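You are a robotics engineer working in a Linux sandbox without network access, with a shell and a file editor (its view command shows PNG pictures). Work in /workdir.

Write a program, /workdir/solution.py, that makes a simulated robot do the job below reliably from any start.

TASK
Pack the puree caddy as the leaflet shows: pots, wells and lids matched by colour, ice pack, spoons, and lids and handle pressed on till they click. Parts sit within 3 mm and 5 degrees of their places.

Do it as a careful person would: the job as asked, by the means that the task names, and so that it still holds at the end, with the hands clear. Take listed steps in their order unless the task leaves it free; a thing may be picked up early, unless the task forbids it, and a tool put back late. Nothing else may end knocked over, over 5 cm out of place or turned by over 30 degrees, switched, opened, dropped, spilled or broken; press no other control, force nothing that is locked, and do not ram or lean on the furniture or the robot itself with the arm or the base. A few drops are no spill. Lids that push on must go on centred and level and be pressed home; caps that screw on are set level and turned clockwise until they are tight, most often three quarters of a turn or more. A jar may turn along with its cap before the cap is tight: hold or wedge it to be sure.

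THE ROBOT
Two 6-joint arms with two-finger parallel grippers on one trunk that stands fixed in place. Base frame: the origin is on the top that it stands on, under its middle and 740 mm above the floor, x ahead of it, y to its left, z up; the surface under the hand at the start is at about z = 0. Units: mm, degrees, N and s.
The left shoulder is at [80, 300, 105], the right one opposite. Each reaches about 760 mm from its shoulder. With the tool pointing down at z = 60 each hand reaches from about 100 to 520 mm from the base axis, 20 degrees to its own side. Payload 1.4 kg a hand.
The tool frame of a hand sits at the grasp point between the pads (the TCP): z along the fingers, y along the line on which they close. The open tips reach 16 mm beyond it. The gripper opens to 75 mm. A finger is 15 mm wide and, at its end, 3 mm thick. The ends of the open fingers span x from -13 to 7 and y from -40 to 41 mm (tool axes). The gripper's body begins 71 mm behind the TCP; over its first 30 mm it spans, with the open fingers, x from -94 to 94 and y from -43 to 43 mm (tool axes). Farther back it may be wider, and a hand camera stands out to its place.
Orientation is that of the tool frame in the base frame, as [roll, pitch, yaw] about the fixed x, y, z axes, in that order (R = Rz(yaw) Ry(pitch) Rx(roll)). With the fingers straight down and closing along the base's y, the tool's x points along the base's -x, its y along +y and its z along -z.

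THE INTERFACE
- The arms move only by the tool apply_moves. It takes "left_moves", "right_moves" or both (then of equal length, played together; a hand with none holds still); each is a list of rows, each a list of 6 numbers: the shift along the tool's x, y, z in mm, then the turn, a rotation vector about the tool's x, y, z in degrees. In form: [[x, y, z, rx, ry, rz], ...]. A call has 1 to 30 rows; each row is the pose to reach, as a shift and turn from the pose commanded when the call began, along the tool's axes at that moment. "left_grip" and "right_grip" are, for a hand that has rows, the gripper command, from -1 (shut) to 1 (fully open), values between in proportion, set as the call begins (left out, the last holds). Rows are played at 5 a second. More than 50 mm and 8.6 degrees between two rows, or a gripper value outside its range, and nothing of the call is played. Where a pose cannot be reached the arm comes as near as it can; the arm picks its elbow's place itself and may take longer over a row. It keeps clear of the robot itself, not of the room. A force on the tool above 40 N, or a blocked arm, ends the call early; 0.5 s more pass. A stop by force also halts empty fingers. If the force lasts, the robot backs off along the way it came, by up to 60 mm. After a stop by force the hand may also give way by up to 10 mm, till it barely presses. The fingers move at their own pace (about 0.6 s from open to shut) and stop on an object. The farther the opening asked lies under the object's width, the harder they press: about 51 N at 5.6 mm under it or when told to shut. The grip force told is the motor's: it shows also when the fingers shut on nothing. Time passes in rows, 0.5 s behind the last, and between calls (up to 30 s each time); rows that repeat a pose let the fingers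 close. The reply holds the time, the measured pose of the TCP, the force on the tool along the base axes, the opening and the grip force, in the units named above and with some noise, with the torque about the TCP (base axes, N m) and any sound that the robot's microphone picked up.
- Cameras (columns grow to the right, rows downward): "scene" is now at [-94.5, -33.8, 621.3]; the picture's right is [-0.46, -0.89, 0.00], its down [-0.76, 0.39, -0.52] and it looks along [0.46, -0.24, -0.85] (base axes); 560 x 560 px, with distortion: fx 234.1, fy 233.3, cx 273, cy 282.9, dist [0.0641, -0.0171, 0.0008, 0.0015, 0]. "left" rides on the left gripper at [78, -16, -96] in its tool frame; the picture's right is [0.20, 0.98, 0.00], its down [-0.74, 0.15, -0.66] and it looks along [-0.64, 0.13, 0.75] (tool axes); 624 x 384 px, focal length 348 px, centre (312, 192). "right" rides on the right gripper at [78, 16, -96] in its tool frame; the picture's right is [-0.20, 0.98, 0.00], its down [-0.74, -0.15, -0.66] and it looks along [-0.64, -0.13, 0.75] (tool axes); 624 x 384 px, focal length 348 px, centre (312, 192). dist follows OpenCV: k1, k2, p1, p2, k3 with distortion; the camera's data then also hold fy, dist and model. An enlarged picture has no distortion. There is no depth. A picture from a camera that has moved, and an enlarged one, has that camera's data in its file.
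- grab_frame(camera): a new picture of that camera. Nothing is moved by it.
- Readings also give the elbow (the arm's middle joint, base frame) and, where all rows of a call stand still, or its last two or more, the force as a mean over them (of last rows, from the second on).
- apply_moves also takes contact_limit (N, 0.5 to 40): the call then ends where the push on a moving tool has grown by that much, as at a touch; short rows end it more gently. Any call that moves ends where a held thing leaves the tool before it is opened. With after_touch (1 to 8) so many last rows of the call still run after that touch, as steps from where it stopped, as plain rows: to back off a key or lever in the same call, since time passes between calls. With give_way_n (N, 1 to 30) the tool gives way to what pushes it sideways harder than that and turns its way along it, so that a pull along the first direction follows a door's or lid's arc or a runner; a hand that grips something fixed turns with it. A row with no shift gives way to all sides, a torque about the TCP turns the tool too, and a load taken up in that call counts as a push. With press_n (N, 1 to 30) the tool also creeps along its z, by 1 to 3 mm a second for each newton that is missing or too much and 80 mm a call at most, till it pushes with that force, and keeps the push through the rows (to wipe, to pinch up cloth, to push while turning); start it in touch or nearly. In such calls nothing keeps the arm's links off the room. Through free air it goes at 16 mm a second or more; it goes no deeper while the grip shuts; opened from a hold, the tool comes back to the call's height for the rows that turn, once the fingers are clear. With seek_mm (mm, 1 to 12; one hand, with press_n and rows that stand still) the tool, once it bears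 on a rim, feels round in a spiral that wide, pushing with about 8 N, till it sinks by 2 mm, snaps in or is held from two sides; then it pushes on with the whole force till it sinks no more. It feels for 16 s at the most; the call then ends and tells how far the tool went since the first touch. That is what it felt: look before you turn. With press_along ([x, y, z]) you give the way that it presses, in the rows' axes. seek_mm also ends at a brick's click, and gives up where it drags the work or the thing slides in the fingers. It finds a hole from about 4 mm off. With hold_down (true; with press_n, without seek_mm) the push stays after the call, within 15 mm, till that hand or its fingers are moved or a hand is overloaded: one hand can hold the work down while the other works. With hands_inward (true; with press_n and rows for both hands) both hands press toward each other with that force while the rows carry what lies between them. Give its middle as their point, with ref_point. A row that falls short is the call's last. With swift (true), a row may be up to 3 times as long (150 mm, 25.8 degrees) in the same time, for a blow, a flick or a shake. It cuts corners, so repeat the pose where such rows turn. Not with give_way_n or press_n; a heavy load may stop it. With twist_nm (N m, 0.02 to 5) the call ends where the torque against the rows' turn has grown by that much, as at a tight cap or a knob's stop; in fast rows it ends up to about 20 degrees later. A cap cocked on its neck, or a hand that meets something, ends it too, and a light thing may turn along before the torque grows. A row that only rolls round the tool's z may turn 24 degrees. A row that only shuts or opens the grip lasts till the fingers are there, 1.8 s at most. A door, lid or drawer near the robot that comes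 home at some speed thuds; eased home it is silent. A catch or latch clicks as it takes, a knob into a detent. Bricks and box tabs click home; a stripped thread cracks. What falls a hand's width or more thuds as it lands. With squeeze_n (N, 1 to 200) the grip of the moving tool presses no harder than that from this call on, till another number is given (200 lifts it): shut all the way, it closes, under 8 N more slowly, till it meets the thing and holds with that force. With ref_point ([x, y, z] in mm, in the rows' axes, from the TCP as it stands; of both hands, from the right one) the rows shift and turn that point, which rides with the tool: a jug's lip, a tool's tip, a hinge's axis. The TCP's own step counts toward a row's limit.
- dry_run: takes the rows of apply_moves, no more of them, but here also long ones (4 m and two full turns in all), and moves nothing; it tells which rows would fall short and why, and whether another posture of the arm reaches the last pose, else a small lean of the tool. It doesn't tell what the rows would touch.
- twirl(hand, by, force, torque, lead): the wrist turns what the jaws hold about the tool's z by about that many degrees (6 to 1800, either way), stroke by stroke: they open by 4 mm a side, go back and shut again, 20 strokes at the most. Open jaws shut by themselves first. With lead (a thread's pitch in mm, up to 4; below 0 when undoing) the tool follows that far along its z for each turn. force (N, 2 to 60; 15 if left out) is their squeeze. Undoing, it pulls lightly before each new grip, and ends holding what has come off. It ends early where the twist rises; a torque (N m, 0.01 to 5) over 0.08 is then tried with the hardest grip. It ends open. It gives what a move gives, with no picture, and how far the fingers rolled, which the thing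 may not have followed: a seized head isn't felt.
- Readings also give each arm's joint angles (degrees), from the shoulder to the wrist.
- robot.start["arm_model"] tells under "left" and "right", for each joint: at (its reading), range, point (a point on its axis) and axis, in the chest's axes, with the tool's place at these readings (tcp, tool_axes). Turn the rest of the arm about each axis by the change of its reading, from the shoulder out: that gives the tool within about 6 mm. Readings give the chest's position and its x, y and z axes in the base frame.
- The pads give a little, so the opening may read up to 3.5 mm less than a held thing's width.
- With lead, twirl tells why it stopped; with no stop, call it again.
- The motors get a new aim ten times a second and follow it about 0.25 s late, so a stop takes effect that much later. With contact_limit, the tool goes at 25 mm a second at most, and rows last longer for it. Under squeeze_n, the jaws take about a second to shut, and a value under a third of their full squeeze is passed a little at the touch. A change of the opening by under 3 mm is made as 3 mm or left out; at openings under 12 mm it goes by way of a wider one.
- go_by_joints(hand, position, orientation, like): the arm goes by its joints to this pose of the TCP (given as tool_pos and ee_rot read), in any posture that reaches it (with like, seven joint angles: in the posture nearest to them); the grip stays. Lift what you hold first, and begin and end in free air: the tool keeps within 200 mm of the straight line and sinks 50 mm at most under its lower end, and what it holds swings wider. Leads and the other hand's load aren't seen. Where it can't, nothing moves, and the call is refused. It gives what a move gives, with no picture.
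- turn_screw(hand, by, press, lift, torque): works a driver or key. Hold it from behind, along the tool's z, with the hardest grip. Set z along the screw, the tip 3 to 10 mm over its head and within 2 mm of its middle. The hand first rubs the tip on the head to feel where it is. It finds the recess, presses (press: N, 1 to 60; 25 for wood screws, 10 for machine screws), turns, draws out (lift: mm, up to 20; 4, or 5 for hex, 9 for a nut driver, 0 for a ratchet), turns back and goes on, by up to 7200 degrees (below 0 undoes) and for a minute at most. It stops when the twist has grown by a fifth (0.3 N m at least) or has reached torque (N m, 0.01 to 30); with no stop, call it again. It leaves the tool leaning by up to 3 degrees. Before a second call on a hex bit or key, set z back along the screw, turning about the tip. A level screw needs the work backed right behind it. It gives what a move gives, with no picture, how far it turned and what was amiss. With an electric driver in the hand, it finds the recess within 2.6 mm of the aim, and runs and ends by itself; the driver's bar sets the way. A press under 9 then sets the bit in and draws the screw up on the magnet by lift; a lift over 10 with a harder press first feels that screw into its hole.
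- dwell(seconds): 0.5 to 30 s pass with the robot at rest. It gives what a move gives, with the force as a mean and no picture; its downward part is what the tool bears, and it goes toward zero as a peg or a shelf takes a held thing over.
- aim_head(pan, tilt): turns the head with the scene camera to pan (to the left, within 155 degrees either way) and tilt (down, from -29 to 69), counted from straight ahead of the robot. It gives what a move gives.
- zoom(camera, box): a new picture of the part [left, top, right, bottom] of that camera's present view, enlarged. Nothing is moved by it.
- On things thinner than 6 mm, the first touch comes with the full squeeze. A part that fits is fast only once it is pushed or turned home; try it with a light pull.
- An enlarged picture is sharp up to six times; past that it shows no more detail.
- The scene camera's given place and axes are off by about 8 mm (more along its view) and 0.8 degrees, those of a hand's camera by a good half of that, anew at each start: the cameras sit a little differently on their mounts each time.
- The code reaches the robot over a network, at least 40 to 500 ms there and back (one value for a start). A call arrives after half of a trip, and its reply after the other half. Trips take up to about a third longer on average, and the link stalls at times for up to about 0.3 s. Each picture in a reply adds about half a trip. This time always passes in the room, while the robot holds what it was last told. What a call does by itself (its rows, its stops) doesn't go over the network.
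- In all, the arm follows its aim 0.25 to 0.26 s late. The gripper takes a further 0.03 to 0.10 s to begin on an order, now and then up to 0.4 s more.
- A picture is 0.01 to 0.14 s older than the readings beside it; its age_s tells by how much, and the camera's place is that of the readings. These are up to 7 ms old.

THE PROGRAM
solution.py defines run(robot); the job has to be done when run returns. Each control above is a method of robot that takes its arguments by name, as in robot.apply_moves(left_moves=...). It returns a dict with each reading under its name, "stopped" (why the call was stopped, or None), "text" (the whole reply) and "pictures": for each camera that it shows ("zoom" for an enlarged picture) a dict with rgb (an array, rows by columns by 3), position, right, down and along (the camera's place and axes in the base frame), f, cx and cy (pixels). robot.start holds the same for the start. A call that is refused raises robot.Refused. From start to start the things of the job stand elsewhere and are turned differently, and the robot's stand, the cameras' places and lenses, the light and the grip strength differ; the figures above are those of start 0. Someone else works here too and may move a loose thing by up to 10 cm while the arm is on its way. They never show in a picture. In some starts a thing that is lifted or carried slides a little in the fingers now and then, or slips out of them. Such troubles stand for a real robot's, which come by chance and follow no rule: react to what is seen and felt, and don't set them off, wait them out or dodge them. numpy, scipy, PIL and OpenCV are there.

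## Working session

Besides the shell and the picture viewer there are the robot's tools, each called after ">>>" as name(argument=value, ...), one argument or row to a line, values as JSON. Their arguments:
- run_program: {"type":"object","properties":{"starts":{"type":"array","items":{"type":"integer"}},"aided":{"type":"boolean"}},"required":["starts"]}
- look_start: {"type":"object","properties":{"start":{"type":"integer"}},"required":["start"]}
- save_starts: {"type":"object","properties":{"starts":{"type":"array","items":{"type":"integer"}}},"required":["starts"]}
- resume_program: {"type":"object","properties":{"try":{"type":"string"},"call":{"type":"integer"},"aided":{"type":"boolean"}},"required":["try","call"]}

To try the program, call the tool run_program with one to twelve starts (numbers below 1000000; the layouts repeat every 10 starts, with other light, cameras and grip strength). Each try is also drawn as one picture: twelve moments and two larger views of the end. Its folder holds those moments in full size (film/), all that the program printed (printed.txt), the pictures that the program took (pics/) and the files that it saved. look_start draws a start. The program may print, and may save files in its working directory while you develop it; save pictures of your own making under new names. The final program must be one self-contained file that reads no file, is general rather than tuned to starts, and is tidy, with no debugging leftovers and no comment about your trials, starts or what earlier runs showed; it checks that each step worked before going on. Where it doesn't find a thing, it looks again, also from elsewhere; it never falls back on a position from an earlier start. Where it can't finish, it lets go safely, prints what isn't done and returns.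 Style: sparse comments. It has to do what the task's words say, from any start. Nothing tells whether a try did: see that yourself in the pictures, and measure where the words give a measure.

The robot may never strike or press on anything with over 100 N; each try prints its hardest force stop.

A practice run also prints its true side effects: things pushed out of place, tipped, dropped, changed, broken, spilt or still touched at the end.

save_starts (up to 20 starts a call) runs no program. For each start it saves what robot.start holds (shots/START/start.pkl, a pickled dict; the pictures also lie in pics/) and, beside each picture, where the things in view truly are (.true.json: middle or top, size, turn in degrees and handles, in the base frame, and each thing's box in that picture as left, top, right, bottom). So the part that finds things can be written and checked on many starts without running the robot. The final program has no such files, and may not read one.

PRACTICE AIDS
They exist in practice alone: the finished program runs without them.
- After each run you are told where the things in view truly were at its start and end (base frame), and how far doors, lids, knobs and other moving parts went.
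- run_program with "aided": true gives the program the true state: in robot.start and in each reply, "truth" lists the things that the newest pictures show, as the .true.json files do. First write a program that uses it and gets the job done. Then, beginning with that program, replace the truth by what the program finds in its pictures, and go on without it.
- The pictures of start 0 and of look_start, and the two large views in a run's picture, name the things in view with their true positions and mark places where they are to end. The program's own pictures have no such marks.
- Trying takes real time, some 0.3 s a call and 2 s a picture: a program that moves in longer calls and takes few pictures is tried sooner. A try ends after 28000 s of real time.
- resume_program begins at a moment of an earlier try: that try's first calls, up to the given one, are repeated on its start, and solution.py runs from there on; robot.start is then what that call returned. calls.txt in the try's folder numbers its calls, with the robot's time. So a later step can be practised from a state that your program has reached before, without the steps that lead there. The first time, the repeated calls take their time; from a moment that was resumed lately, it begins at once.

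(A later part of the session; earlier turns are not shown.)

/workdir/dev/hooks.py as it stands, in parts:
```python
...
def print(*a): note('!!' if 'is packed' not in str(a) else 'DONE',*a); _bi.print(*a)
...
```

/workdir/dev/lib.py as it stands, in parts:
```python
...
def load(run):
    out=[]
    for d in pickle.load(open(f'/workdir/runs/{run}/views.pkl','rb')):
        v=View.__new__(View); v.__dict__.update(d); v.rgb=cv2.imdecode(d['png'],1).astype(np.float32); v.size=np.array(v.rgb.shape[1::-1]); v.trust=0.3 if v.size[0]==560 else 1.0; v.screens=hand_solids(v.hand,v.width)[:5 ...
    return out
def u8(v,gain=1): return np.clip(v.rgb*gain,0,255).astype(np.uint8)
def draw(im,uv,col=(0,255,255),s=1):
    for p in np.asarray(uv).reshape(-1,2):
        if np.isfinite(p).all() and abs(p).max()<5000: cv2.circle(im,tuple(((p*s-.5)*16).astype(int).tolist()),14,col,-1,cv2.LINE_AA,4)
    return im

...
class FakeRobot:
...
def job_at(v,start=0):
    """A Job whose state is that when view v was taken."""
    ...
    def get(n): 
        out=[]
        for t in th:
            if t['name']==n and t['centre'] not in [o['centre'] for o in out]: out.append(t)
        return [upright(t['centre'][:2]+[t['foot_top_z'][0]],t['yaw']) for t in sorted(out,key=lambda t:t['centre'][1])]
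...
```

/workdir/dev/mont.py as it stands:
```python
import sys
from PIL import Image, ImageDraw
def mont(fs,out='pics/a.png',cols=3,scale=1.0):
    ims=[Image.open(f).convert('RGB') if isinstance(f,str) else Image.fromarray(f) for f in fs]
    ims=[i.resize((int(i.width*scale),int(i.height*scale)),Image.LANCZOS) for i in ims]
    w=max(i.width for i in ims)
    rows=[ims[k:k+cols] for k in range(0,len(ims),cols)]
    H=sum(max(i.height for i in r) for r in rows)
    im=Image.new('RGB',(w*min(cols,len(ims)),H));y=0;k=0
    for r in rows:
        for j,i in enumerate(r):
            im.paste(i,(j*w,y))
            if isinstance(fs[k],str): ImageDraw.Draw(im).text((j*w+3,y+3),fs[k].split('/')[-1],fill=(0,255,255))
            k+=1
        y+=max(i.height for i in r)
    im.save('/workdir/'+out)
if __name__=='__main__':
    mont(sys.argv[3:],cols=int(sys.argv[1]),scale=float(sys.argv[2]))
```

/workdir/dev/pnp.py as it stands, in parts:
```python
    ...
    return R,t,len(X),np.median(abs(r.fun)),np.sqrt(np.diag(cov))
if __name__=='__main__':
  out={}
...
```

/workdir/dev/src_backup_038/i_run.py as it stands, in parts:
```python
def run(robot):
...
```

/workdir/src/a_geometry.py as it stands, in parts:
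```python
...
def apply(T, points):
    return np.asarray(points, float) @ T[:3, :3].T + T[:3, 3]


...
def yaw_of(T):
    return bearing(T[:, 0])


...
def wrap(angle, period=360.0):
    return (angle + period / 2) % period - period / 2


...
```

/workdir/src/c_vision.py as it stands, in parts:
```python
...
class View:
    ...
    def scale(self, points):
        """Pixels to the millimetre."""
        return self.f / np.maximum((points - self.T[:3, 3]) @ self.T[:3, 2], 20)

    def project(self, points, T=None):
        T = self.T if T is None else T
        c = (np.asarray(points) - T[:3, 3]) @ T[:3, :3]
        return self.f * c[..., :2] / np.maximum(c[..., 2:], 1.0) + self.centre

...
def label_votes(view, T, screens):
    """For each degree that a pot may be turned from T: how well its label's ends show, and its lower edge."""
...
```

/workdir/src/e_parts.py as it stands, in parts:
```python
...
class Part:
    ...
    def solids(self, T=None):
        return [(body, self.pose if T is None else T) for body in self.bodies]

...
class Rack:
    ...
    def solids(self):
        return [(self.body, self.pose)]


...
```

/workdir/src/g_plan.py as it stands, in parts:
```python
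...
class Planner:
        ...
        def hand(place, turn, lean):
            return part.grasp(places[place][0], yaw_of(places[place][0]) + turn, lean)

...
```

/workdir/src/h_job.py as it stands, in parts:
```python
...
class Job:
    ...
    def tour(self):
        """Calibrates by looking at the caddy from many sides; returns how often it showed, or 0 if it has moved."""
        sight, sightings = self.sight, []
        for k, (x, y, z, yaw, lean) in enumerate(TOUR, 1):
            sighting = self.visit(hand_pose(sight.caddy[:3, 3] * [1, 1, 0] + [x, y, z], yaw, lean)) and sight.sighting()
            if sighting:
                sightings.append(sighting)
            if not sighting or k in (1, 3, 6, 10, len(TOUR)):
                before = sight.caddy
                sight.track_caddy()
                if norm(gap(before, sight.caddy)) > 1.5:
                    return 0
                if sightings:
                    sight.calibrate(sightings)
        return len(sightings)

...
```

```bash
cd /workdir && cat src/d_caddy.py; cat src/c_vision.py; grep -n "banana" runs/044_start605/notes.txt | cut -c1-220 | head -60
```

```text
# ---------------------------------------------------------------- the caddy

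DECK = 30.0
WELLS = np.array([[-42, 50, 0], [42, 50, 0], [-42, -50, 0], [42, -50, 0]], float)
RING = 29.5
HUES = {"orange": (1, -0.3, -0.7), "green": (-0.3, 1, -0.7), "purple": (0.3, -1, 0.7), "yellow": (0.6, 0.4, -1)}
BARE = np.array([[[x, y, 0] for x in (-104, -92, -80, 0, 80) for y in (-72, -60, -32, -22, 22, 32, 60, 72)]], float)
# Where the hand looks at the caddy from to calibrate: shift from its middle, height, yaw and lean.
TOUR = [(-80, -130, 130, 50, 0), (-60, -80, 80, 45, -8), (-10, -110, 100, 90, 18), (10, -60, 110, 90, 0),
        (45, -30, 85, 95, -10), (0, -30, 100, 60, 15), (-40, -20, 75, 25, 0), (-80, 0, 145, 0, 0),
        (-60, 0, 70, 0, -12), (-50, 0, 100, 0, 22), (-30, 40, 85, -40, 0), (45, 40, 90, -85, -10),
        (25, 60, 95, -80, 18), (40, 140, 125, -65, 0), (20, 100, 130, -62, 18), (-40, 110, 120, -45, 15)]


def match_caddy(view, near, reach, turn):
    """Coarse pose of the caddy's deck within reach and turn of a guess."""
    step = 2.0

    def grid(half):
        x, y = np.meshgrid(np.arange(-half[0], half[0] + 1, step), np.arange(-half[1], half[1] + 1, step))
        return np.dstack([x, y, 0 * x])

    g = grid((128, 94))
    template = (abs(g[..., 0]) < 118) & (abs(g[..., 1]) < 85) & ~((abs(g[..., 0]) < 56) & (abs(g[..., 1]) < 11))
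    for well in WELLS:
        template &= norm(g - well, axis=2) > RING
    template = cv2.GaussianBlur(template.astype(np.float32), (0, 0), 1)
    area = grid((128 + reach, 94 + reach))
    best = (-1, near)
    for angle in np.arange(-turn, turn + 1, 2.0):
        T = nudge(near, np.r_[0, 0, 0, 0, 0, angle])
        c = view.colours(apply(T, area))
        seen = ~np.isnan(c[..., 0])
        if seen.sum() < 2000:
            continue
        pale = np.minimum(c[..., 0], c[..., 2]) - 0.3 * abs(c[..., 0] - c[..., 1])
        pale = np.where(seen, pale, pale[seen].mean()).astype(np.float32)
        _, score, _, (i, j) = cv2.minMaxLoc(cv2.matchTemplate(pale, template, cv2.TM_CCOEFF_NORMED))
        if score > best[0]:
            best = (score, T @ pose([i * step - reach, j * step - reach, 0]))
    return best[1]


def deck_colour(view, caddy):
    c = view.colours(apply(caddy, BARE))[0]
    c = c[~np.isnan(c[:, 0])]
    if len(c) < 6:
        return view.white
    white = np.median(c[c[:, 2] >= np.percentile(c[:, 2], 60)], axis=0)
    return np.where(white > 250, 255 + 15 * (white > 250).sum(), white)


def ring_colours(view, caddy):
    """The colour of each well's ring."""
    scores = []
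    for well in WELLS:
        c = view.colours(apply(caddy, well + np.array([circle(r) for r in np.arange(24, 35, 0.5)]))) / view.white
        chroma = np.nan_to_num(c - c.mean(2, keepdims=True))
        tint = np.median(chroma[norm(chroma, axis=2).argmax(0), np.arange(48)], axis=0)
        scores.append({name: tint @ hue / norm(hue) / (norm(tint) + 1e-6) for name, hue in HUES.items()})
    return max(itertools.permutations(HUES), key=lambda names: sum(s[n] for s, n in zip(scores, names)))


def caddy_look(colours):
    corners = [turned((12, -DECK), (12, 0)) + [x, y, 0] for x in (-106, 106) for y in (-73, 73)]
    rings = [(circle(31) + well, colour) for well, colour in zip(WELLS, colours)]
    holes = [(circle(6, -1.5, 24) + [x, y, 0], "dark") for x, y in ((100, 52), (100, -52), (82, 0), (-82, 0))]
    return Look([(np.vstack(corners), "grey")] + rings + holes, "each")


# ---------------------------------------------------------------- pictures

# Hue, its spread and the saturation range, as seen against the caddy's deck.
TINTS = {
    "orange": (29, 8, 0.8, 2), "carrot": (29, 8, 0.78, 2), "carrot wall": (23, 7, 0.4, 2),
    "yellow": (45, 7, 0.62, 2), "banana": (44, 7, 0.5, 2), "banana wall": (43, 5.5, 0.3, 2),
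    "green": (88, 24, 0.35, 2), "pea": (74, 13, 0.55, 2), "pea wall": (71, 16, 0.2, 2),
    "purple": (280, 40, 0.25, 2), "plum": (326, 25, 0.5, 2), "plum wall": (342, 32, 0.05, 2),
    "blue": (208, 35, 0.2, 2), "red": (8, 13, 0.7, 2), "grey": (0, 1e3, -1, 0.3),
}


class View:
    """A picture and the pose of its camera."""

    def __init__(self, picture, fix=np.eye(4), mount=np.eye(4)):
        self.rgb = picture["rgb"].astype(np.float32)
        axes = np.array([picture["right"], picture["down"], picture["along"]]).T
        self.given = pose(picture["position"], Rotation.from_matrix(axes).as_matrix())
        self.T = fix @ self.given @ mount
        self.f, self.centre = picture["f"], np.array([picture["cx"], picture["cy"]])
        self.size = np.array(self.rgb.shape[1::-1])
        self.white, self.screens, self.trust = np.ones(3), [], 1.0

    def scale(self, points):
        """Pixels to the millimetre."""
        return self.f / np.maximum((points - self.T[:3, 3]) @ self.T[:3, 2], 20)

    def project(self, points, T=None):
        T = self.T if T is None else T
        c = (np.asarray(points) - T[:3, 3]) @ T[:3, :3]
        return self.f * c[..., :2] / np.maximum(c[..., 2:], 1.0) + self.centre

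    def on_plane(self, pixel, z):
        ray = self.T[:3, :3] @ np.r_[(pixel - self.centre) / self.f, 1]
        return self.T[:3, 3] + ray * (z - self.T[2, 3]) / min(ray[2], -1e-3)

    def slid(self, T, point, z):
        """T moved to the height z along the line of sight to one of its points."""
        ray = apply(T, point) - self.T[:3, 3]
        return pose(ray * (z - T[2, 3]) / min(ray[2], -1)) @ T

    def sample(self, pixels):
        """Colours at a grid of pixels; NaN outside the picture."""
        uv = (pixels - 0.5).astype(np.float32)
        return cv2.remap(self.rgb, uv[..., 0], uv[..., 1], cv2.INTER_LINEAR, borderValue=(np.nan,) * 3)

    def shows(self, points, screens=()):
        """Which of the points lie in the picture and are not hidden."""
        pixels = self.project(points)
        shown = ((pixels > 4) & (pixels < self.size - 4)).all(1) & ((points - self.T[:3, 3]) @ self.T[:3, 2] > 20)
        eye = self.T[:3, 3]
        screens = [*screens, *self.screens]
        if screens and shown.any():
            rays = (points[shown] - eye) / norm(points[shown] - eye, axis=1, keepdims=True)
            middles = np.array([T[:3] @ solid.middle for solid, T in screens]) - eye
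            misses = (middles ** 2).sum(1) - ((middles @ rays.T).max(1).clip(0)) ** 2
            for (solid, T), miss in zip(screens, misses):
                if miss < (solid.radius + 2) ** 2:
                    R, origin = T[:3, :3], T[:3, 3]
                    shown[shown] = ~solid.hides((points[shown] - origin) @ R, (eye - origin) @ R, 1.0)
        return shown

    def colours(self, points, T=None):
        return self.sample(self.project(points, T))

    def likeness(self, colours, tint):
        """How much colours of this picture look like a tint, from 0 to 1."""
        balanced = np.nan_to_num(colours / self.white).astype(np.float32)
        hue, saturation, value = cv2.split(cv2.cvtColor(balanced, cv2.COLOR_RGB2HSV))
        if tint == "dark":
            return np.clip(1.1 - value, 0, 1)
        wanted, spread, low, high = TINTS[tint]
        burnt = (colours[..., 0] > 245) & (hue < 90)  # overexposed red reads too yellow
        hue = np.where(burnt, np.clip(wanted, hue * min(1, 200 / self.white[0]), hue), hue)
        within = np.clip(np.minimum(saturation - low, high - saturation) / 0.3 + 0.5, 0, 1)
        return np.exp(-(wrap(hue - wanted) / spread) ** 2) * within * np.clip(value / 0.06 - 0.5, 0, 1)


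class Look:
    """How a thing shows: convex pieces, each with a tint, as their "union", their "overlap" or "each" alone."""

    def __init__(self, pieces, mode="union"):
        self.pieces, self.mode = pieces, mode
        self.middle = np.vstack([vertices for vertices, _ in pieces]).mean(0)

    def outline(self, view, T, spacing=2.0):
        """Per piece: points of the part on the outline, the outward normals in the picture, the tint."""
        eye, rims = apply(inv(T), view.T[:3, 3]), []
        for vertices, _ in self.pieces:
            uv = view.project(apply(T, vertices))
            corners = vertices[cv2.convexHull(uv.astype(np.float32), returnPoints=False)[:, 0]] - eye
            rims.append((corners, np.cross(np.roll(corners, -1, 0), corners)))
        for k, (corners, planes) in enumerate(rims):
            following = np.roll(corners, -1, 0)
            length = 2 * norm(planes, axis=1) / norm(corners + following, axis=1) + 1e-9
            ends = np.r_[0, np.cumsum(length)]
            s = np.linspace(0, ends[-1], max(int(ends[-1] / spacing), 8), endpoint=False)
            i = np.searchsorted(ends, s, "right") - 1
            points = corners[i] + (following[i] - corners[i]) * ((s - ends[i]) / length[i])[:, None]
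            keep = np.ones(len(s), bool)
            for _, other in rims[:k] + rims[k + 1:] if self.mode != "each" else ():
                outside = (points @ other.T / (norm(other, axis=1) + 1e-9)).max(1)
                keep &= outside > 0.5 if self.mode == "union" else outside < 0
            if self.pieces[k][1] and keep.any():
                normals = planes[i][keep] @ T[:3, :3].T @ view.T[:3, :2]
                yield points[keep] + eye, normals / norm(normals, axis=1, keepdims=True), self.pieces[k][1]


def edge_points(view, look, T, reach, screens):
    """Visible points of the outline, their normals and the pixels where an edge of the right colour shows."""
    found = [np.zeros((0, 8))]
    for points, normals, tint in look.outline(view, T):
        world = apply(T, points)
        pixels = view.project(world)
        keep = view.shows(world, screens)
        if not keep.any():
            continue
        points, normals, pixels = points[keep], normals[keep], pixels[keep]
        step = max(view.scale(world.mean(0)) * 0.2, 0.5)
        half = int(reach * view.scale(world.mean(0)) / step) + 7
        line = pixels[:, None] + normals[:, None] * (np.arange(-half, half + 1) * step)[:, None]
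        along = (normals[:, ::-1] * [1, -1])[:, None] * step
        c = np.mean([view.sample(line + k * along) for k in (-3, -1.5, 0, 1.5, 3)], axis=0)
        alike = view.likeness(gaussian_filter1d(c, 1.2, axis=1), tint)
        slope = np.nan_to_num(norm(gaussian_filter1d(c / view.white, 1.3, axis=1, order=1), axis=2))[:, 4:-4]
        drop = np.clip(alike[:, :-8] - alike[:, 8:], 0, 1) + (0.3 * alike[:, :-8] if tint == "grey" else 0)
        score = drop * np.sqrt(slope)
        score[:, 1:-1] *= (slope[:, 1:-1] >= slope[:, :-2]) & (slope[:, 1:-1] > slope[:, 2:])
        rows, j = np.arange(len(c)), score[:, 1:-1].argmax(1) + 1
        a, b, d = (slope[rows, j + k] for k in (-1, 0, 1))
        offset = (j + 4 - half + 0.5 * (a - d) / np.minimum(a - 2 * b + d, -1e-9)) * step
        offset[(score[rows, j] < 0.015) | (drop[rows, j] < 0.12)] = np.nan
        found.append(np.c_[points, normals, pixels + normals * offset[:, None], view.scale(world[keep])])
    found = np.vstack(found)
    return found[:, :3], found[:, 3:5], found[:, 5:7], found[:, 7]


def fit_outline(views, look, T, spread, frame=None, reach=5.0, screens=()):
    """Moves a part onto its outline in the views, by nudges of the given spread in a frame's axes.

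    Returns its pose, the share of the visible outline that was found there, and how long that is.
    """
    frame = pose(T[:3, 3]) if frame is None else frame
    free = np.flatnonzero(spread)
    basis = np.eye(6)[free] * np.array(spread, float)[free, None]
    local, x = inv(frame) @ T, np.zeros(len(free))

    def placed(x):
        return frame @ pose((x @ basis)[:3], rot((x @ basis)[3:])) @ local

    def misses(x):
        P = placed(x)
        return np.concatenate([((v.project(apply(P, points)) - pixels) * normals).sum(1) / scale
                               for v, (points, normals, pixels, scale) in zip(views, edges)])

    for r in (reach, reach * 0.7, max(reach * 0.4, 1.5), 1.5):
        edges = [edge_points(v, look, placed(x), r, screens) for v in views]
        trust = np.concatenate([np.full(len(e[0]), v.trust) for v, e in zip(views, edges)])
        for soft in (r / 2, r / 3, r / 5, r / 5):
            miss = misses(x)
            J = np.nan_to_num(np.array([misses(x + 1e-3 * e) - miss for e in np.eye(len(x))]).T * 1e3)
            w = np.nan_to_num(trust / (1 + (miss / soft) ** 2) ** 2) / max(soft, 0.5) ** 2
            x = x - np.linalg.solve(J.T * w @ J + np.eye(len(x)), J.T * w @ np.nan_to_num(miss) + x)
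    good = abs(misses(x)) < np.where(trust < 1, 1.2, 0.7)
    return placed(x), good.sum() / max(len(good), 1), 2.0 * good.sum()


def match_outline(view, look, guesses, reach, screens=(), count=3):
    """Coarse poses, best first: the guesses slid by up to reach to where the part's colour ends at its outline."""
    alike = view.likeness(cv2.GaussianBlur(view.rgb, (0, 0), 1.5), look.pieces[0][1])
    cell = np.array([[x, y, 0] for x in np.arange(-24, 25, 4.0) for y in np.arange(-24, 25, 4.0)])
    tiles = 52 * np.arange(-np.ceil(reach / 52 - 0.5), np.ceil(reach / 52 - 0.5) + 1)
    found = []
    for guess, x, y in itertools.product(guesses, tiles, tiles):
        T = pose([x, y, 0]) @ guess
        if np.hypot(x, y) > reach + 36 or not view.shows(apply(T, look.middle) + cell[::12]).any():
            continue
        outline = np.vstack([np.zeros((0, 5))] + [np.hstack(piece[:2]) for piece in look.outline(view, T, 6.0)])
        points, normals = apply(T, outline[:, :3]), outline[:, 3:]
        shown = view.shows(points, screens)
        if shown.any():
            out = 3 * normals[shown] @ view.T[:3, :2].T
            uv = view.project(cell[:, None] + np.r_[points[shown] - out, points[shown] + out]).astype(np.float32)
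            inner, outer = np.split(cv2.remap(alike, uv[..., 0], uv[..., 1], cv2.INTER_LINEAR), 2, axis=1)
            total = (inner - outer).clip(0, 0.6).sum(1)
            found.append((total.max() / (len(shown) + shown.sum()), pose(cell[total.argmax()]) @ T))
    best = []
    for score, T in sorted(found, key=lambda item: -item[0]):
        if score > 0.02 and len(best) < count and all(norm(gap(T, other)) > 8 for other in best):
            best.append(T)
    return best


def filled(views, look, T, screens):
    """How much the inside of a part's outline has the part's colour, from 0 to 1."""
    alike = [[0]]
    for view, (vertices, tint) in itertools.product(views, look.pieces):
        points = apply(T, (vertices + vertices.mean(0)) / 2)
        points = points[view.shows(points, screens)]
        if tint and len(points):
            alike += list(view.likeness(view.colours(points[None]), tint))
    return np.concatenate(alike).mean()


def label_votes(view, T, screens):
    """For each degree that a pot may be turned from T: how well its label's ends show, and its lower edge."""
    angles = np.radians(np.arange(360.0) - 90)
    out = np.c_[np.cos(angles), np.sin(angles), 0 * angles]
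    heights = np.arange(21, 40, 0.5)
    sights = apply(inv(T), view.T[:3, 3])[:2] - 25 * out[:, :2]
    weight = np.clip(((out[:, :2] * sights).sum(1) / norm(sights, axis=1) - 0.25) / 0.35, 0, 1)
    for z in (20, 40):
        weight *= view.shows(apply(T, 25 * out + UP * z), screens)
    c = np.nan_to_num(view.colours(apply(T, 25 * out + UP * heights[:, None, None])) / view.white)[..., 1:]
    c = np.log(cv2.morphologyEx(cv2.blur(c, (3, 2)), cv2.MORPH_CLOSE, np.ones((7, 15))) + 0.04)
    label, below = c[14:33].mean(0), c[:6].mean(0)
    steps = np.array([np.roll(x, -3, 0) - np.roll(x, 3, 0) for x in (label, label - below)])
    sure = np.minimum(np.roll(weight, 3), np.roll(weight, -3))
    begins, stops = (np.clip((sign * steps).min(0).max(1), 0, 0.5) * sure for sign in (1, -1))
    edge = np.clip((c[8:19] - c[2:13]).max((0, 2)) - 0.16, -0.1, 0.1) * weight
    return np.array([gaussian_filter1d(np.roll(begins, 49) + np.roll(stops, -49), 1.5, mode="wrap"),
                     np.convolve(np.r_[edge[-49:], edge, edge[:49]], np.ones(99), "valid")])

26: 206 == banana pot [235.2,60.8,13.4] -52.48 yaw 57 lean 0 twist 0
```

```bash
cd /workdir && cat src/g_plan.py; cat src/b_arm.py; cat dev/build.sh dev/final.sh
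```

```text
# ---------------------------------------------------------------- grasps and routes

class Planner:
    def __init__(self, arm, sight):
        self.arm, self.kin, self.sight = arm, arm.kin, sight

    def moving(self, T, width):
        solids = hand_solids(T, width)
        return solids if self.sight.carried is None else solids + self.sight.carried.solids(T @ self.sight.held)

    def strain(self, T, width, around, slack=0):
        """How awkward a hand pose is: near other things, or near a joint's limit that it may pass by slack."""
        room = clearance(hand_solids(T, width), around, 12)
        margin = self.kin.margin(T) if room > 2.5 and abs(hand_angles(T)[5]) < 170 else -90
        return np.inf if margin < 1 - slack else ((12 - room) / 3) ** 2 + (max(0, 9 - margin) / 3) ** 2

    def choose_grasp(self, part):
        """The easiest hold (yaw and lean) both for where the part stands and for its seat, and its twist there."""
        around = self.sight.solids(part) + FURNITURE
        places = [(part.pose, part.sunk + 20), (self.sight.caddy @ part.seat, part.depth + 12)]
        costs = {}

        def hand(place, turn, lean):
            return part.grasp(places[place][0], yaw_of(places[place][0]) + turn, lean)

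        def cost(*hold):
            if hold not in costs:
                T = hand(*hold)
                costs[hold] = self.strain(T, part.width + 14, around)
                costs[hold] += (wrap(hand_angles(T)[5] - bearing(T[:3, 3] - self.kin.base)) / 70) ** 2
                if costs[hold] < np.inf:
                    costs[hold] += self.strain(raised(T, places[hold[0]][1]), part.width, around, min(part.may_tip, 8))
            return costs[hold]

        turns = range(0, 360, 10 if part.round else 180)
        while True:
            least, best = np.inf, None
            for lean, turn, (twist, extra) in itertools.product(part.leans, turns, part.twists):
                holds, total = [(0, turn, lean), (1, (turn + twist) % 360, lean)], (lean / 16) ** 2 + extra
                for hold in holds:
                    total += cost(*hold) if total < least else 0
                if total < least:
                    least, best = total, (holds, (yaw_of(part.pose) + turn, lean), twist)
            if best is None:
                return None, None
            barred = {hold: np.inf for hold in best[0] if self.arm.meets_body(hand(*hold))}
            if not barred:
                return best[1:]
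            costs.update(barred)

    def choose_righting(self, pot, spots):
        """A hold on a fallen pot's flanks, and a pose on one of the spots from which the pot settles upright.

        Failing that, it is laid down in the open with its mouth toward the arm, held by its ends if need be.
        """
        around = self.sight.solids(pot) + FURNITURE

        def cost(T, floor):
            if T[2, 2] > -0.4 or clearance(hand_solids(T, 0)[4:], level(BOARDS)) < 4:
                return np.inf
            strain = self.strain(T, pot.width + 14, around + level(floor))
            return strain if strain == np.inf else strain + self.strain(raised(T, 30), pot.width, around, 6)

        def rests(tilts):
            for tilt, spot, toward in itertools.product(tilts, spots, range(0, 360, 20)):
                T = tipped(spot, tilt, toward) @ pose(-pot.flank.middle)
                T = raised(T, spot[2] - pot.floor(T))
                if clearance(pot.solids(raised(T, 10)), around) > 8 and (tilt < 90 or spot[2] < DECK - 5):
                    yield (tilt / 7 if tilt < 90 else wrap(toward - bearing(self.kin.base - spot)) / 30) ** 2, T

        flanks = [(down / 10, pot.grasp(pot.pose @ pose(-UP * down), yaw_of(pot.pose) + turn, lean))
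                  for down, turn, lean in itertools.product((0, 9, 18, 27), (0, 180), range(-55, 56, 5))]
        side = pot.pose @ pose(UP * pot.height / 2, rot([0, -90, 0]))
        ends = [(abs(lean) / 10, side @ hand_pose(UP * 20, turn, lean))
                for turn, lean in itertools.product((90, -90), range(-30, 31, 10))]
        floor = min(BOARDS, apply(pot.pose, UP * pot.grip)[2] - 21)
        for hands, tilts in ((flanks, (0, 8, 16, 24)), (flanks + ends, (90,))):
            least, best, places = np.inf, None, list(rests(tilts))
            priced = [(extra + cost(hand, floor), hand) for extra, hand in hands]
            for first, hand in sorted(priced, key=lambda item: item[0]):
                if first + 4 >= least or self.arm.meets_body(hand):
                    continue
                for extra, T in places:
                    there = T @ inv(pot.pose) @ hand
                    total = first + extra + ((hand_angles(there) - hand_angles(hand))[5] / 90) ** 2
                    total += cost(there, pot.floor(T)) if total + 4 < least else np.inf
                    if total < least and not self.arm.meets_body(there):
                        least, best = total, (hand, T)
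            if best is not None:
                return best
        raise Trouble(f"there is no room to stand the {pot.name} up")

    def eased(self, T, point=(0, 0, 0)):
        """T with the fingers tipped outward, about a point of the hand, just enough to be within reach."""
        axis = np.cross(T[:3, 3] - self.kin.base, UP)
        limit = 40 if self.sight.carried is None else self.sight.carried.may_tip
        eased, angle, margin = T, 0, self.kin.margin(T, 4)
        while angle < limit and margin < 2.5:
            angle = min(angle + min(3 - margin, 8), limit)
            further = nudge(T @ pose(point), np.r_[0, 0, 0, angle * axis / norm(axis)]) @ inv(pose(point))
            before, margin = margin, self.kin.margin(further, 4)
            if margin < before:
                break
            eased = further
        return eased

    def travel(self, target):
        """Goes to a hand pose by the shortest route that keeps clear of everything; returns what stopped it."""
        arm = self.arm
        arm.reset_command()
        around = self.sight.solids(self.sight.carried) + FURNITURE + level(BOARDS if self.sight.carried else 0)
        start = arm.pose

        def room(T):
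            return clearance(self.moving(T, arm.width), around, 18)

        def via(T, height, radius):
            out = (T[:3, 3] - self.kin.base) * [1, 1, 0]
            return pose(UP * max(0, height - T[2, 3]) - out * max(0, 1 - radius / norm(out))) @ T

        def shortfall(T):
            free, (begin, end) = room(T), (norm(T[:3, 3] - E[:3, 3]) for E in (start, target))
            if free < 0.5 and (rooms[0] > 0.5 or begin > 40) or (margin := self.kin.margin(T)) < -5:
                return np.inf
            return min(18, rooms[0] - 1 + 0.3 * begin, rooms[1] - 1 + 0.3 * end) - free - 3 * min(0, margin + 1)

        routes = [[start, via(start, height, radius), via(target, height, radius), target]
                  for height in (0, 90, 110, 130, 150, 170, 190, 215, 240) for radius in (600, 400, 360, 320, 270)]
        routes = {round(sum(norm(gap(a, b)[:3]) for a, b in zip(r, r[1:])), 3): r for r in routes}
        rooms, least, best = (room(start), room(target)), np.inf, None
        for _, route in sorted(routes.items()):
            knots, short, way = [hand_angles(T) for T in route], 0, []
            for x in np.vstack([np.linspace(a, b, 2 + int(norm(b - a) / 15))[1:] for a, b in zip(knots, knots[1:])]):
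                way.append(self.eased(from_hand_angles(x)))
                short = max(short, shortfall(way[-1]))
                if short >= least:
                    break
            else:
                least, best = short - 1, way
                if short < 1:
                    break
        if best is None:
            raise Trouble("there is no free way for the hand")
        return arm.move(*best) or (norm(gap(arm.pose, best[-1])) > 18 and "the hand fell short of its goal")

# ---------------------------------------------------------------- the arm

# Sections through a finger: z, the range in x, and its thickness.
FINGER = [(16, -12, 6, 3), (-2, -32, 6, 9), (-20, -60, 7, 15), (-46, -92, 7, 23), (-70, -94, 7, 25)]
FINGERS = [Solid(np.vstack([block((a, b), (0, side * thick), (z, z)) for z, a, b, thick in FINGER[i:i + 3]]))
           for side in (1, -1) for i in (0, 2)]
PALM = Solid(block((-94, 7), (-45, 45), (-150, -58)))
CAMERA = Solid(block((68, 102), (-1, 33), (-121, -87)))


def hand_solids(T, width):
    sides = [T @ pose([0, side * width / 2, 0]) for side in (1, 1, -1, -1)]
    return list(zip(FINGERS, sides)) + [(PALM, T), (CAMERA, T)]


class Kinematics:
    """The right arm's joints, and how far the true hand lies from where it is read."""

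    # Base height and tilt, offsets of joints 2-6, their sag per N m, the camera's mount.
    PRIOR = np.array([0, 0.2, -1.1] + [0] * 5 + [0.06, 0.03, 0.5, 0.7, 0.3] + [0] * 6, float)
    SPREAD = np.array([8, 0.5, 0.6, 1, 1, 2, 2, 2.5] + [0.05, 0.08, 0.25, 0.3, 0.3] + [4] * 3 + [0.6] * 3)
    WEIGHTS = 9.81e-3 * np.array([1.3, 1.0, 0.4, 0.4, 0.7])

    def __init__(self, start):
        model = start["arm_model"]["right"]
        chest = pose(start["chest position"], np.array(start["chest axes"]).T)
        self.used = [i for i, axis in enumerate(model["axis"]) if any(axis)]
        axes = np.array(model["axis"])[self.used] @ chest[:3, :3].T
        self.axes = axes / norm(axes, axis=1, keepdims=True)
        self.points = apply(chest, np.array(model["point"])[self.used])
        self.at = np.array(model["at"])[self.used]
        self.low, self.high = np.array(model["range"])[self.used].T
        self.home = chest @ pose(model["tcp"], Rotation.from_matrix(np.array(model["tool_axes"]).T).as_matrix())
        self.base = self.points[0]
        self.values = self.PRIOR.copy()

    def chain(self, q):
        T, axes, points = np.eye(4), [], []
        for axis, point, angle in zip(self.axes, self.points, q - self.at):
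            axes.append(T[:3, :3] @ axis)
            points.append(apply(T, point))
            R = rot(axis * angle)
            T = T @ pose(point - R @ point, R)
        return T @ self.home, np.array(axes), np.array(points)

    def jacobian(self, q):
        T, axes, points = self.chain(q)
        return T, np.vstack([np.radians(np.cross(axes, T[:3, 3] - points)).T, axes.T])

    def error(self, q, values=None):
        """The transform from a read pose to the true one."""
        v = self.values if values is None else values
        T, axes, p = self.chain(q)
        masses = np.array([(p[1] + p[2]) / 2, (p[2] + p[3]) / 2, p[4], p[5], apply(T, [0, 0, -90])])
        torque = np.array([np.cross(self.WEIGHTS[i:] @ (masses[i:] - p[i + 1]), -UP) @ axes[i + 1] for i in range(5)])
        bent = self.chain(q + np.r_[0, v[3:8] + v[8:13] * torque])[0]
        pivot = pose(self.base + [220, 60, 0])
        return pivot @ pose(UP * v[0], rot([v[1], v[2], 0])) @ inv(pivot) @ bent @ inv(T)

    def mount(self, values=None):
        v = self.values if values is None else values
        return pose(v[13:16], rot(v[16:19]))

    def fit(self, records, target):
        """Fits the errors, and the place of a level target, to its poses as the hand camera saw them."""
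        noise = np.array([0.35, 0.35, 0.35, 0.12, 0.12, 0.12])

        def placed(x):
            return upright([x[0], x[1], target[2, 3]], x[2])

        def misses(x):
            return np.array([gap(placed(x), self.error(q, x[3:]) @ given @ self.mount(x[3:]) @ seen)
                             for q, given, seen in records])

        start = np.r_[target[:2, 3], yaw_of(target), self.values]
        x = least_squares(lambda x: np.r_[(misses(x) / noise).ravel(), (x[3:] - self.PRIOR) / self.SPREAD,
                                          (x[:3] - start[:3]) / [8, 8, 1.5]], start, method="lm", max_nfev=150).x
        self.values = x[3:]
        return placed(x)

    def solve(self, T):
        """Joint readings that put the true hand at T, or None; joint limits are not applied."""
        towards = bearing(T[:3, 3] - self.base)
        q = np.array([towards, 10, 100, 65, 90, wrap(towards - yaw_of(T) - 180)])
        target = T
        for _ in range(30):
            now, J = self.jacobian(q)
            miss = gap(now, target)
            if norm(miss) < 0.02:
                if target is not T:
                    return q
                target = inv(self.error(q)) @ T
                continue
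            step = np.linalg.solve(J.T @ J + 1e-3 * np.eye(6), J.T @ miss)
            q = q + step * min(1, 25 / abs(step).max())
        return None

    def margin(self, T, joints=6):
        """Degrees left to the nearest limit of the first so many joints, with the hand at T."""
        q = self.solve(T)
        if q is None:
            return -90.0
        return min(np.minimum(q - self.low, self.high - q)[:joints].min(), q[2] - 28)


class Arm:
    """Moves the right hand to true poses."""

    def __init__(self, robot):
        self.robot = robot
        self.kin = Kinematics(robot.start)
        self.snaps = 0
        self.take(robot.start)
        self.command, self.command_known, self.short = self.read, True, False

    def take(self, reply):
        self.reply = reply
        self.snaps += "heard: snap" in reply.get("text", "")
        R = Rotation.from_euler("xyz", reply["right_ee_rot"], degrees=True).as_matrix()
        self.read = pose(reply["right_tool_pos"], R)
        self.q = np.array(reply["right_joint angles"])[self.kin.used]
        self.width = reply["right_width"]
        self.force = np.array(reply.get("right_mean force", reply["right_wrist_force"]))

    @property
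    def pose(self):
        return self.kin.error(self.q) @ self.read

    def as_read(self, T):
        q = self.kin.solve(T)
        return inv(self.kin.error(self.q if q is None else q)) @ T

    def rows(self, commands):
        steps = [inv(self.command) @ C for C in commands]
        return [[float(x) for x in np.r_[S[:3, 3], rotvec(S[:3, :3])]] for S in steps]

    def meets_body(self, T):
        """Whether the robot's own body keeps the hand from a pose, or from pressing down there."""
        out = (T[:3, 3] - self.kin.base) * [1, 1, 0]
        if norm(out) > 230:
            return False
        way = [self.as_read(pose(out / norm(out) * x + UP * z) @ T) for x, z in ((60, 90), (-10, -16))]
        return "body" in self.robot.dry_run(right_moves=self.rows(way))["text"]

    def play(self, commands, width=None, **options):
        """Plays commanded poses; returns why it was stopped, or None. A row that falls short ends it too."""
        if width is not None:
            options["right_grip"] = float(np.clip(width / 37.5 - 1, -1, 1))
        for i in range(0, len(commands), 30):
            self.take(self.robot.apply_moves(right_moves=self.rows(commands[i:i + 30]), **options))
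            self.command = commands[i:i + 30][-1]
            astray = norm(gap(self.read, self.command)[:3]) > 9 + norm(self.force) / 2.5
            self.short = "out of reach" in self.reply["text"] or astray and not self.reply["stopped"]
            if self.reply["stopped"] or self.short:
                self.command, self.command_known = self.read, not self.short
                return self.reply["stopped"]
        return None

    def reset_command(self):
        """Commands the present pose outright, as rows that fell short leave the commanded one unknown."""
        if not self.command_known:
            here, reply = self.read, self.reply
            with contextlib.suppress(self.robot.Refused):
                self.take(self.robot.go_by_joints(hand="right", position=reply["right_tool_pos"],
                                                  orientation=reply["right_ee_rot"], like=reply["right_joint angles"]))
                self.command, self.command_known = here, True

    def move(self, *targets, speed=150, **options):
        """Straight lines through the targets, easing in and out."""
        knots = np.array([hand_angles(T) for T in [self.command] + [self.as_read(T) for T in targets]])
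        legs = np.diff(knots, axis=0)
        rows = np.maximum(norm(legs[:, :3], axis=1) / (speed / 5), norm(legs[:, 3:], axis=1) / 6.5) + 1e-3
        ends = np.r_[0, np.cumsum(rows)]
        pace = np.ones(int(np.ceil(ends[-1])) + (ends[-1] > 0.5))
        pace[[0, -1]] = 0.5
        commands = [from_hand_angles([np.interp(s, ends, column) for column in knots.T])
                    for s in np.cumsum(pace) / pace.sum() * ends[-1]]
        return self.play(commands + commands[-1:], **options)

    def steer(self, T, point, rise=None, **options):
        """One step that works the trailing joints toward T, judged at a point that rides with the hand."""
        ride = pose(point)
        miss = gap(self.pose @ ride, T @ ride)
        miss[:3] *= 0.7 * min(1, 6 / (norm(miss[:3 if rise is None else 2]) + 1e-9))
        miss[3:] *= 0.5 * min(1, 4 / (norm(miss[3:]) + 1e-9))
        if rise is not None:
            miss[2] = rise
        return self.play([nudge(self.command @ ride, miss) @ inv(ride)] * 2, **options)

    def settle(self, T, point=(0, 0, 0), tolerance=0.6, tries=10):
        """Steers till the hand is at T; returns how far off it is left."""
        for left in range(tries, -1, -1):
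            miss = gap(self.pose @ pose(point), T @ pose(point))
            there = norm(miss[:3] * [1, 1, 0.6]) < tolerance and norm(miss[3:]) < tolerance + 0.3
            if there or not left or self.steer(T, point):
                return norm(miss[:3])

    def grip(self, width, **options):
        self.play([self.command] * 5, width=width, **options)

    def solids(self):
        """The hand and the links, roughly."""
        joints = self.kin.chain(self.q)[2]
        ball = block((-45, 45), (-45, 45), (-45, 45), 40)
        links = [(Solid(np.vstack([ball + a, ball + b])), np.eye(4)) for a, b in zip(joints, joints[1:])]
        return hand_solids(self.pose, self.width) + links


#!/bin/bash
cd /workdir; cat src/[a-y]_*.py dev/hooks.py "$@" > solution.py; python3 -m py_compile solution.py
#!/bin/bash
cd /workdir; python3 - <<'P'
import glob
open('solution.py','w').write('\n\n\n'.join(open(f).read().strip('\n') for f in sorted(glob.glob('src/[a-y]_*.py')))+'\n')
P
python3 -m py_compile solution.py
```

```bash
cd /workdir && cat dev/hooks.py; sed -n 20,45p runs/044_start605/notes.txt | cut -c1-220
```

```text
import pickle as _pk, traceback as _tb, sys as _sys, builtins as _bi
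_OUT=[]; _VIEWS=[]; _J=[None]
def _f(x): return np.array2string(x,precision=1,suppress_small=True,max_line_width=200,separator=',').replace(' ','') if isinstance(x,np.ndarray) else ('%.2f'%x if isinstance(x,float) else str(x))
def note(*a): _OUT.append(('%4d '%_J[0].arm.reply['time_s'] if _J[0] else '')+' '.join(map(_f,a)))
def print(*a): note('!!' if 'is packed' not in str(a) else 'DONE',*a); _bi.print(*a)
def dump():
    open('notes.txt','w').write('\n'.join(_OUT)+'\n'); _pk.dump(_VIEWS,open('views.pkl','wb')); _pk.dump(_GAPS,open('gaps.pkl','wb'))
def _wrap(cls,name,after):
    f=getattr(cls,name)
    def g(self,*a,**k):
        r=f(self,*a,**k); after(self,r,*a,**k); return r
    setattr(cls,name,g)
def _keep(s,v,*a,**k):
    j=_J[0]; fr=_sys._getframe(2); tag=fr.f_code.co_name
    _VIEWS.append(dict(png=cv2.imencode('.jpg',v.rgb.astype(np.uint8),[1,97,7,0x111111])[1],T=v.T,given=v.given,f=v.f,centre=v.centre,tag=tag,white=v.white,hand=s.arm.pose,width=s.arm.width,q=s.arm.q,
        caddy=s.caddy,rack=s.rack.pose,kin=s.kin.values,poses={p.name:p.pose for p in s.parts},carried=s.carried and s.carried.name,held=s.held,t=s.arm.reply['time_s'],part=getattr(j,'_part','')))
_wrap(Sight,'hand_view',_keep); _wrap(Sight,'scene_view',_keep)
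_GAPS=[]
def _played(s,r,*a,**k):
    _GAPS.append((s.reply['time_s'],_sys._getframe(2).f_code.co_name,gap(s.read,s.command),s.force,s.width))
    if r: note('!! STOP',r[:110],s.pose[:3,3],s.force,s.width)
    if s.short: note('!! SHORT',_sys._getframe(2).f_code.co_name,[l[58:] for l in s.reply['text'].split('\n') if 'out of reach' in l],hand_angles(s.pose))
    h=[l for l in s.reply['text'].split('\n') if l.startswith('heard')]
    if h: note('  ',h[0],'F',s.force)
_wrap(Arm,'play',_played)
_wrap(Job,'tour',lambda j,r:note('cal' if r else '!! cal',j.sight.caddy[:3,3],yaw_of(j.sight.caddy),r,j.sight.drift[:2,3]))
_wrap(Job,'visit',lambda j,r,T:r or note('!! no visit',hand_angles(T)))
_wrap(Sight,'survey',lambda s,r,**k:note('survey',*[p.name[:3]+p.name[-1]+_f(None if p.pose is None else np.r_[p.pose[:3,3],yaw_of(p.pose)].round().astype(int)) for p in s.parts]))
_wrap(Planner,'choose_grasp',lambda s,r,p:r[0] and note('== %s'%p.name,p.pose[:3,3],yaw_of(p.pose),'yaw %d lean %d twist %d'%(wrap(r[0][0]),r[0][1],r[1])))
def _delta(name,get,label):
    f=getattr(Sight,name)
    def g(s,*a,**k):
        b=get(s); r=f(s,*a,**k); d=label(b,get(s))
        if name=='caddy_views': d=np.r_[d,gap(s.kin.error(s.arm.q)@r[0].given@s.kin.mount(),r[0].T)]
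        note(('!!' if norm(d)>3 else '  ')+name,d); return r
    setattr(Sight,name,g)
_delta('measure_held',lambda s:s.held,lambda a,b:gap(np.eye(4),b@inv(a))); _delta('caddy_views',lambda s:s.caddy,lambda a,b:gap(a,b)[[0,1,5]])
_cr=Sight.check_round
def _check_round(s,part):
    b={p:p.pose for p in s.parts}; r=_cr(s,part)
    for p in s.parts:
        if b[p] is not None and (p.pose is None or norm(gap(b[p],p.pose))>5): note('!! moved',p.name,None if p.pose is None else gap(b[p],p.pose)[[0,1,2,5]])
    return r
Sight.check_round=_check_round
_wrap(Job,'lower',lambda s,r,seated,h:note('  lower' if r else '!! lower',r,gap(seated@s.sight.held,s.arm.pose@s.sight.held),s.arm.force))
_wrap(Job,'press',lambda s,r,*a: r or note('!! press failed',s.arm.force))
_fo=fit_outline; _LAST=[None]
def fit_outline(*a,**k): _LAST[0]=_fo(*a,**k); return _LAST[0]
_wrap(Job,'measure_seated',lambda j,m,p,tw:note('!! inspect None',_LAST[0][1]) if m is None else note('  inspect',m,*_LAST[0][1:]))
_wrap(Job,'slide_caddy',lambda j,r,by:note('!! slid',by,j.sight.caddy[:3,3],yaw_of(j.sight.caddy)))
_wrap(Arm,'meets_body',lambda a,r,T:r and note('!! body',hand_angles(T)))
_pack=Job.pack
def _pk2(s,p): s._part=p.name; return _pack(s,p)
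Job.pack=_pk2
_init=Job.__init__
def _init2(s,r): _init(s,r); _J[0]=s
Job.__init__=_init2
 180   measure_held [-0.2,-0.3,-0.9,-0.1,-0.2,0.]
 184   caddy_views [0.,0.,-0.,-0.,0.3,-0.3,-0.1,0.,0.1]
 184   measure_held [-0.1,1.1,-0.,0.1,0.5,0.]
 199   lower True [-0.9,0.1,-1.1,0.,-0.1,0.2] [1.4,-0.4,3.7]
 204   caddy_views [0.,-0.,0.,0.1,0.1,-0.6,-0.1,0.,-0.1]
 204   inspect [-0.3,-0.9,-1.1,-0.1,0.3,0.3] 0.99 212.00
 206 == banana pot [235.2,60.8,13.4] -52.48 yaw 57 lean 0 twist 0
 226   measure_held [0.3,-0.1,-0.2,-0.1,-0.2,0.]
 232   caddy_views [-0.1,0.,0.,-0.1,0.4,0.,0.,0.1,0.1]
 232   measure_held [0.4,1.2,0.5,0.1,0.1,-0.]
 245   lower True [-0.5,0.1,-0.8,-0.1,0.2,0.2] [1.2,-0.7,6.9]
 250   caddy_views [0.,0.,0.,-0.,0.4,-0.2,-0.,0.,0.1]
 250   inspect [-0.5,-0.5,-0.2,-0.2,0.3,0.3] 0.92 198.00
 252 == orange lid [237.1,-536.8,9.] -92.48 yaw -12 lean 5 twist 20
 267   measure_held [0.5,0.7,-0.4,0.1,0.,-0.]
 273   caddy_views [-0.,-0.,-0.,-0.5,0.4,0.4,0.1,-0.,0.2]
 273   measure_held [-0.,0.3,-0.2,-0.1,0.3,0.]
 285   lower True [-0.7,0.2,0.6,0.,0.1,0.2] [2.4,1.,8.2]
 287    heard: snap F [1.7,-0.3,11.5]
 291   caddy_views [-0.,-0.,0.,0.,-0.7,-0.3,0.,-0.,-0.1]
 291   inspect [-0.2,-0.2,-0.2,0.1,0.5,-0.] 0.90 288.00
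 294 == green lid [319.9,-438.6,9.1] -92.48 yaw -12 lean 25 twist 40
 297 !! moved far spoon [5.9,0.3,-0.3,0.1]
 308   measure_held [-0.,0.2,1.,0.,-0.1,-0.]
 314   caddy_views [0.,0.,0.,0.3,0.,-0.1,-0.1,-0.2,0.]
 314   measure_held [-0.4,-0.5,-0.5,0.,0.1,-0.]
```

```bash
cd /workdir/dev && cat > t_yaw3.py <<'E'
from lib import *
def series(run,name,show=True):
    vs=load(run); st=int(run.split('start')[1]); ims=[]
    for i,v in enumerate(vs):
        if v.poses.get(name) is None: continue
        if not (v.part==name or (v.part.endswith('lid') and v.tag in('caddy_views','track_caddy')) or v.part.endswith('pot') and v.tag in('caddy_views','track_caddy')): continue
        j=job_at(v,st); p=j.P[name]
        T=v.hand@v.held if v.carried==name else p.pose
        ends,edge=label_votes(v,T,j.sight.solids(p)); b=(edge+10*ends).argmax()
        if edge[b]<1: continue
        print(i,v.tag,v.part,'S' if v.size[0]==560 else 'H',int(v.t),'carried' if v.carried==name else '','yaw %.1f rel %.1f'%(yaw_of(T),wrap(yaw_of(T)-yaw_of(v.caddy))),'edge %.1f ends %.2f best %d'%(edge[b],ends[b],wrap(b)),' endsmax %.2f at %d'%(ends.max(),wrap(ends.argmax())))
        c=v.project(apply(T,[0,0,30])); r=v.scale(T[:3,3])*48
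        M=np.array([[120/r,0,120-c[0]*120/r],[0,120/r,120-c[1]*120/r]]); im=cv2.warpAffine(u8(v,1.3),M,(240,240),flags=cv2.INTER_CUBIC)
        for a in (-49,49):
            P=apply(T,np.array([[25*np.cos(np.radians(a-90)),25*np.sin(np.radians(a-90)),z] for z in (16,20,23,41,44)]))
            draw(im,(v.project(P)-c)*120/r+120)
        cv2.putText(im,str(i),(2,14),0,0.5,(255,0,0),1)
        ims.append(im)
    if show: mont(ims[:24],cols=6)
if __name__=='__main__': series(sys.argv[1],sys.argv[2])
E
python3 t_yaw3.py 044_start605 "banana pot"
```

```text
61 check_round banana pot H 211  yaw -52.5 rel 40.0 edge 8.4 ends 0.41 best 1  endsmax 0.41 at 1
62 check_round banana pot S 211  yaw -52.5 rel 40.0 edge 8.8 ends 0.47 best 1  endsmax 0.47 at 1
63 pick banana pot H 216  yaw -51.5 rel 41.0 edge 8.5 ends 0.36 best 0  endsmax 0.36 at 0
64 pick banana pot H 226 carried yaw -51.4 rel 41.1 edge 9.1 ends 0.36 best 1  endsmax 0.36 at 1
65 pick banana pot S 226 carried yaw -51.4 rel 41.1 edge 8.1 ends 0.41 best 6  endsmax 0.41 at 6
66 caddy_views banana pot H 232 carried yaw -92.9 rel -0.4 edge 9.1 ends 0.14 best 3  endsmax 0.14 at 3
67 track_caddy banana pot S 232 carried yaw -92.9 rel -0.4 edge 6.4 ends 0.47 best 7  endsmax 0.47 at 7
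```

View /workdir/pics/a.png

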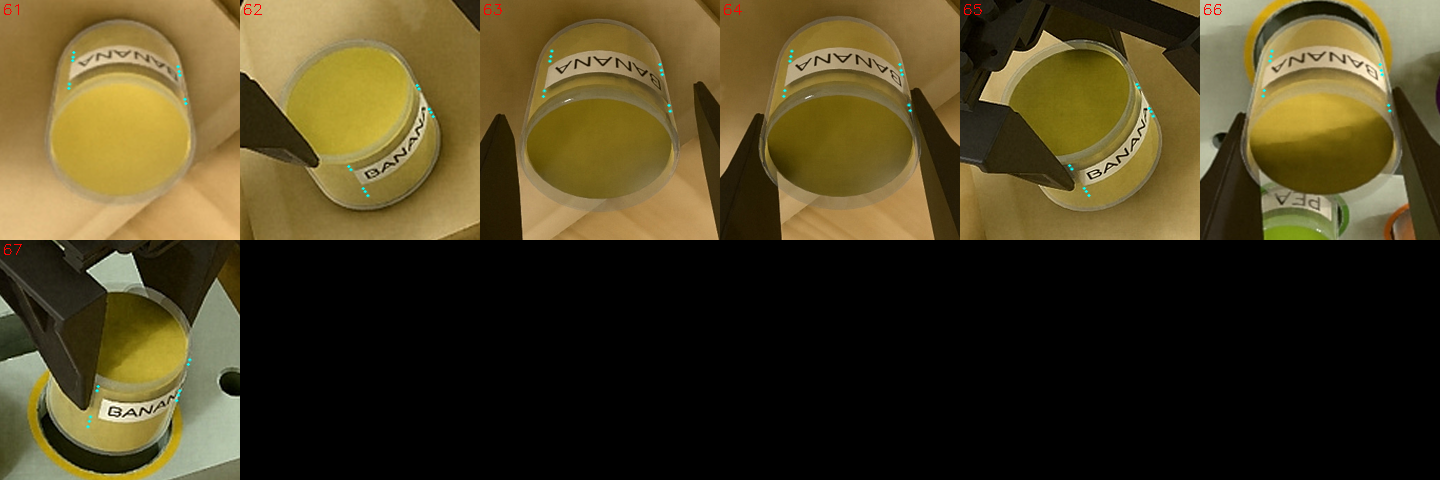

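```bash
cd /workdir && python3 - <<'E'
import json,glob
for f in sorted(glob.glob('shots/5/pics/*.true.json')):
    for t in json.load(open(f))['things']:
        if 'pot' in t['name'] and 'lid' not in t['name'] or t['name']=='puree caddy': print(f[-22:],t['name'],t['centre'],t['yaw'])
E
ls runs/044_start605/film; tail -30 runs/044_start605/printed.txt
```

```text
ics/000_left.true.json puree caddy [284.0, -240.0, 15.0] -93.0
ics/000_left.true.json carrot puree pot [329.0, 63.0, 39.0] -112.0
ics/000_left.true.json pea puree pot [249.0, -37.0, 39.0] -92.0
ics/000_left.true.json plum puree pot [333.0, -33.0, 39.0] -72.0
ics/000_left.true.json banana puree pot [244.0, 59.0, 39.0] -52.0
cs/000_right.true.json puree caddy [284.0, -240.0, 15.0] -93.0
cs/000_right.true.json carrot puree pot [329.0, 63.0, 39.0] -112.0
cs/000_right.true.json pea puree pot [249.0, -37.0, 39.0] -92.0
cs/000_right.true.json plum puree pot [333.0, -33.0, 39.0] -72.0
cs/000_right.true.json banana puree pot [244.0, 59.0, 39.0] -52.0
cs/000_scene.true.json puree caddy [284.0, -240.0, 15.0] -93.0
cs/000_scene.true.json carrot puree pot [329.0, 63.0, 39.0] -112.0
cs/000_scene.true.json pea puree pot [249.0, -37.0, 39.0] -92.0
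cs/000_scene.true.json plum puree pot [333.0, -33.0, 39.0] -72.0
cs/000_scene.true.json banana puree pot [244.0, 59.0, 39.0] -52.0
00_0s.png
01_31s.png
02_69s.png
03_92s.png
04_116s.png
05_164s.png
06_205s.png
07_287s.png
08_354s.png
09_439s.png
10_601s.png
11_650s.png
The caddy is packed.
```

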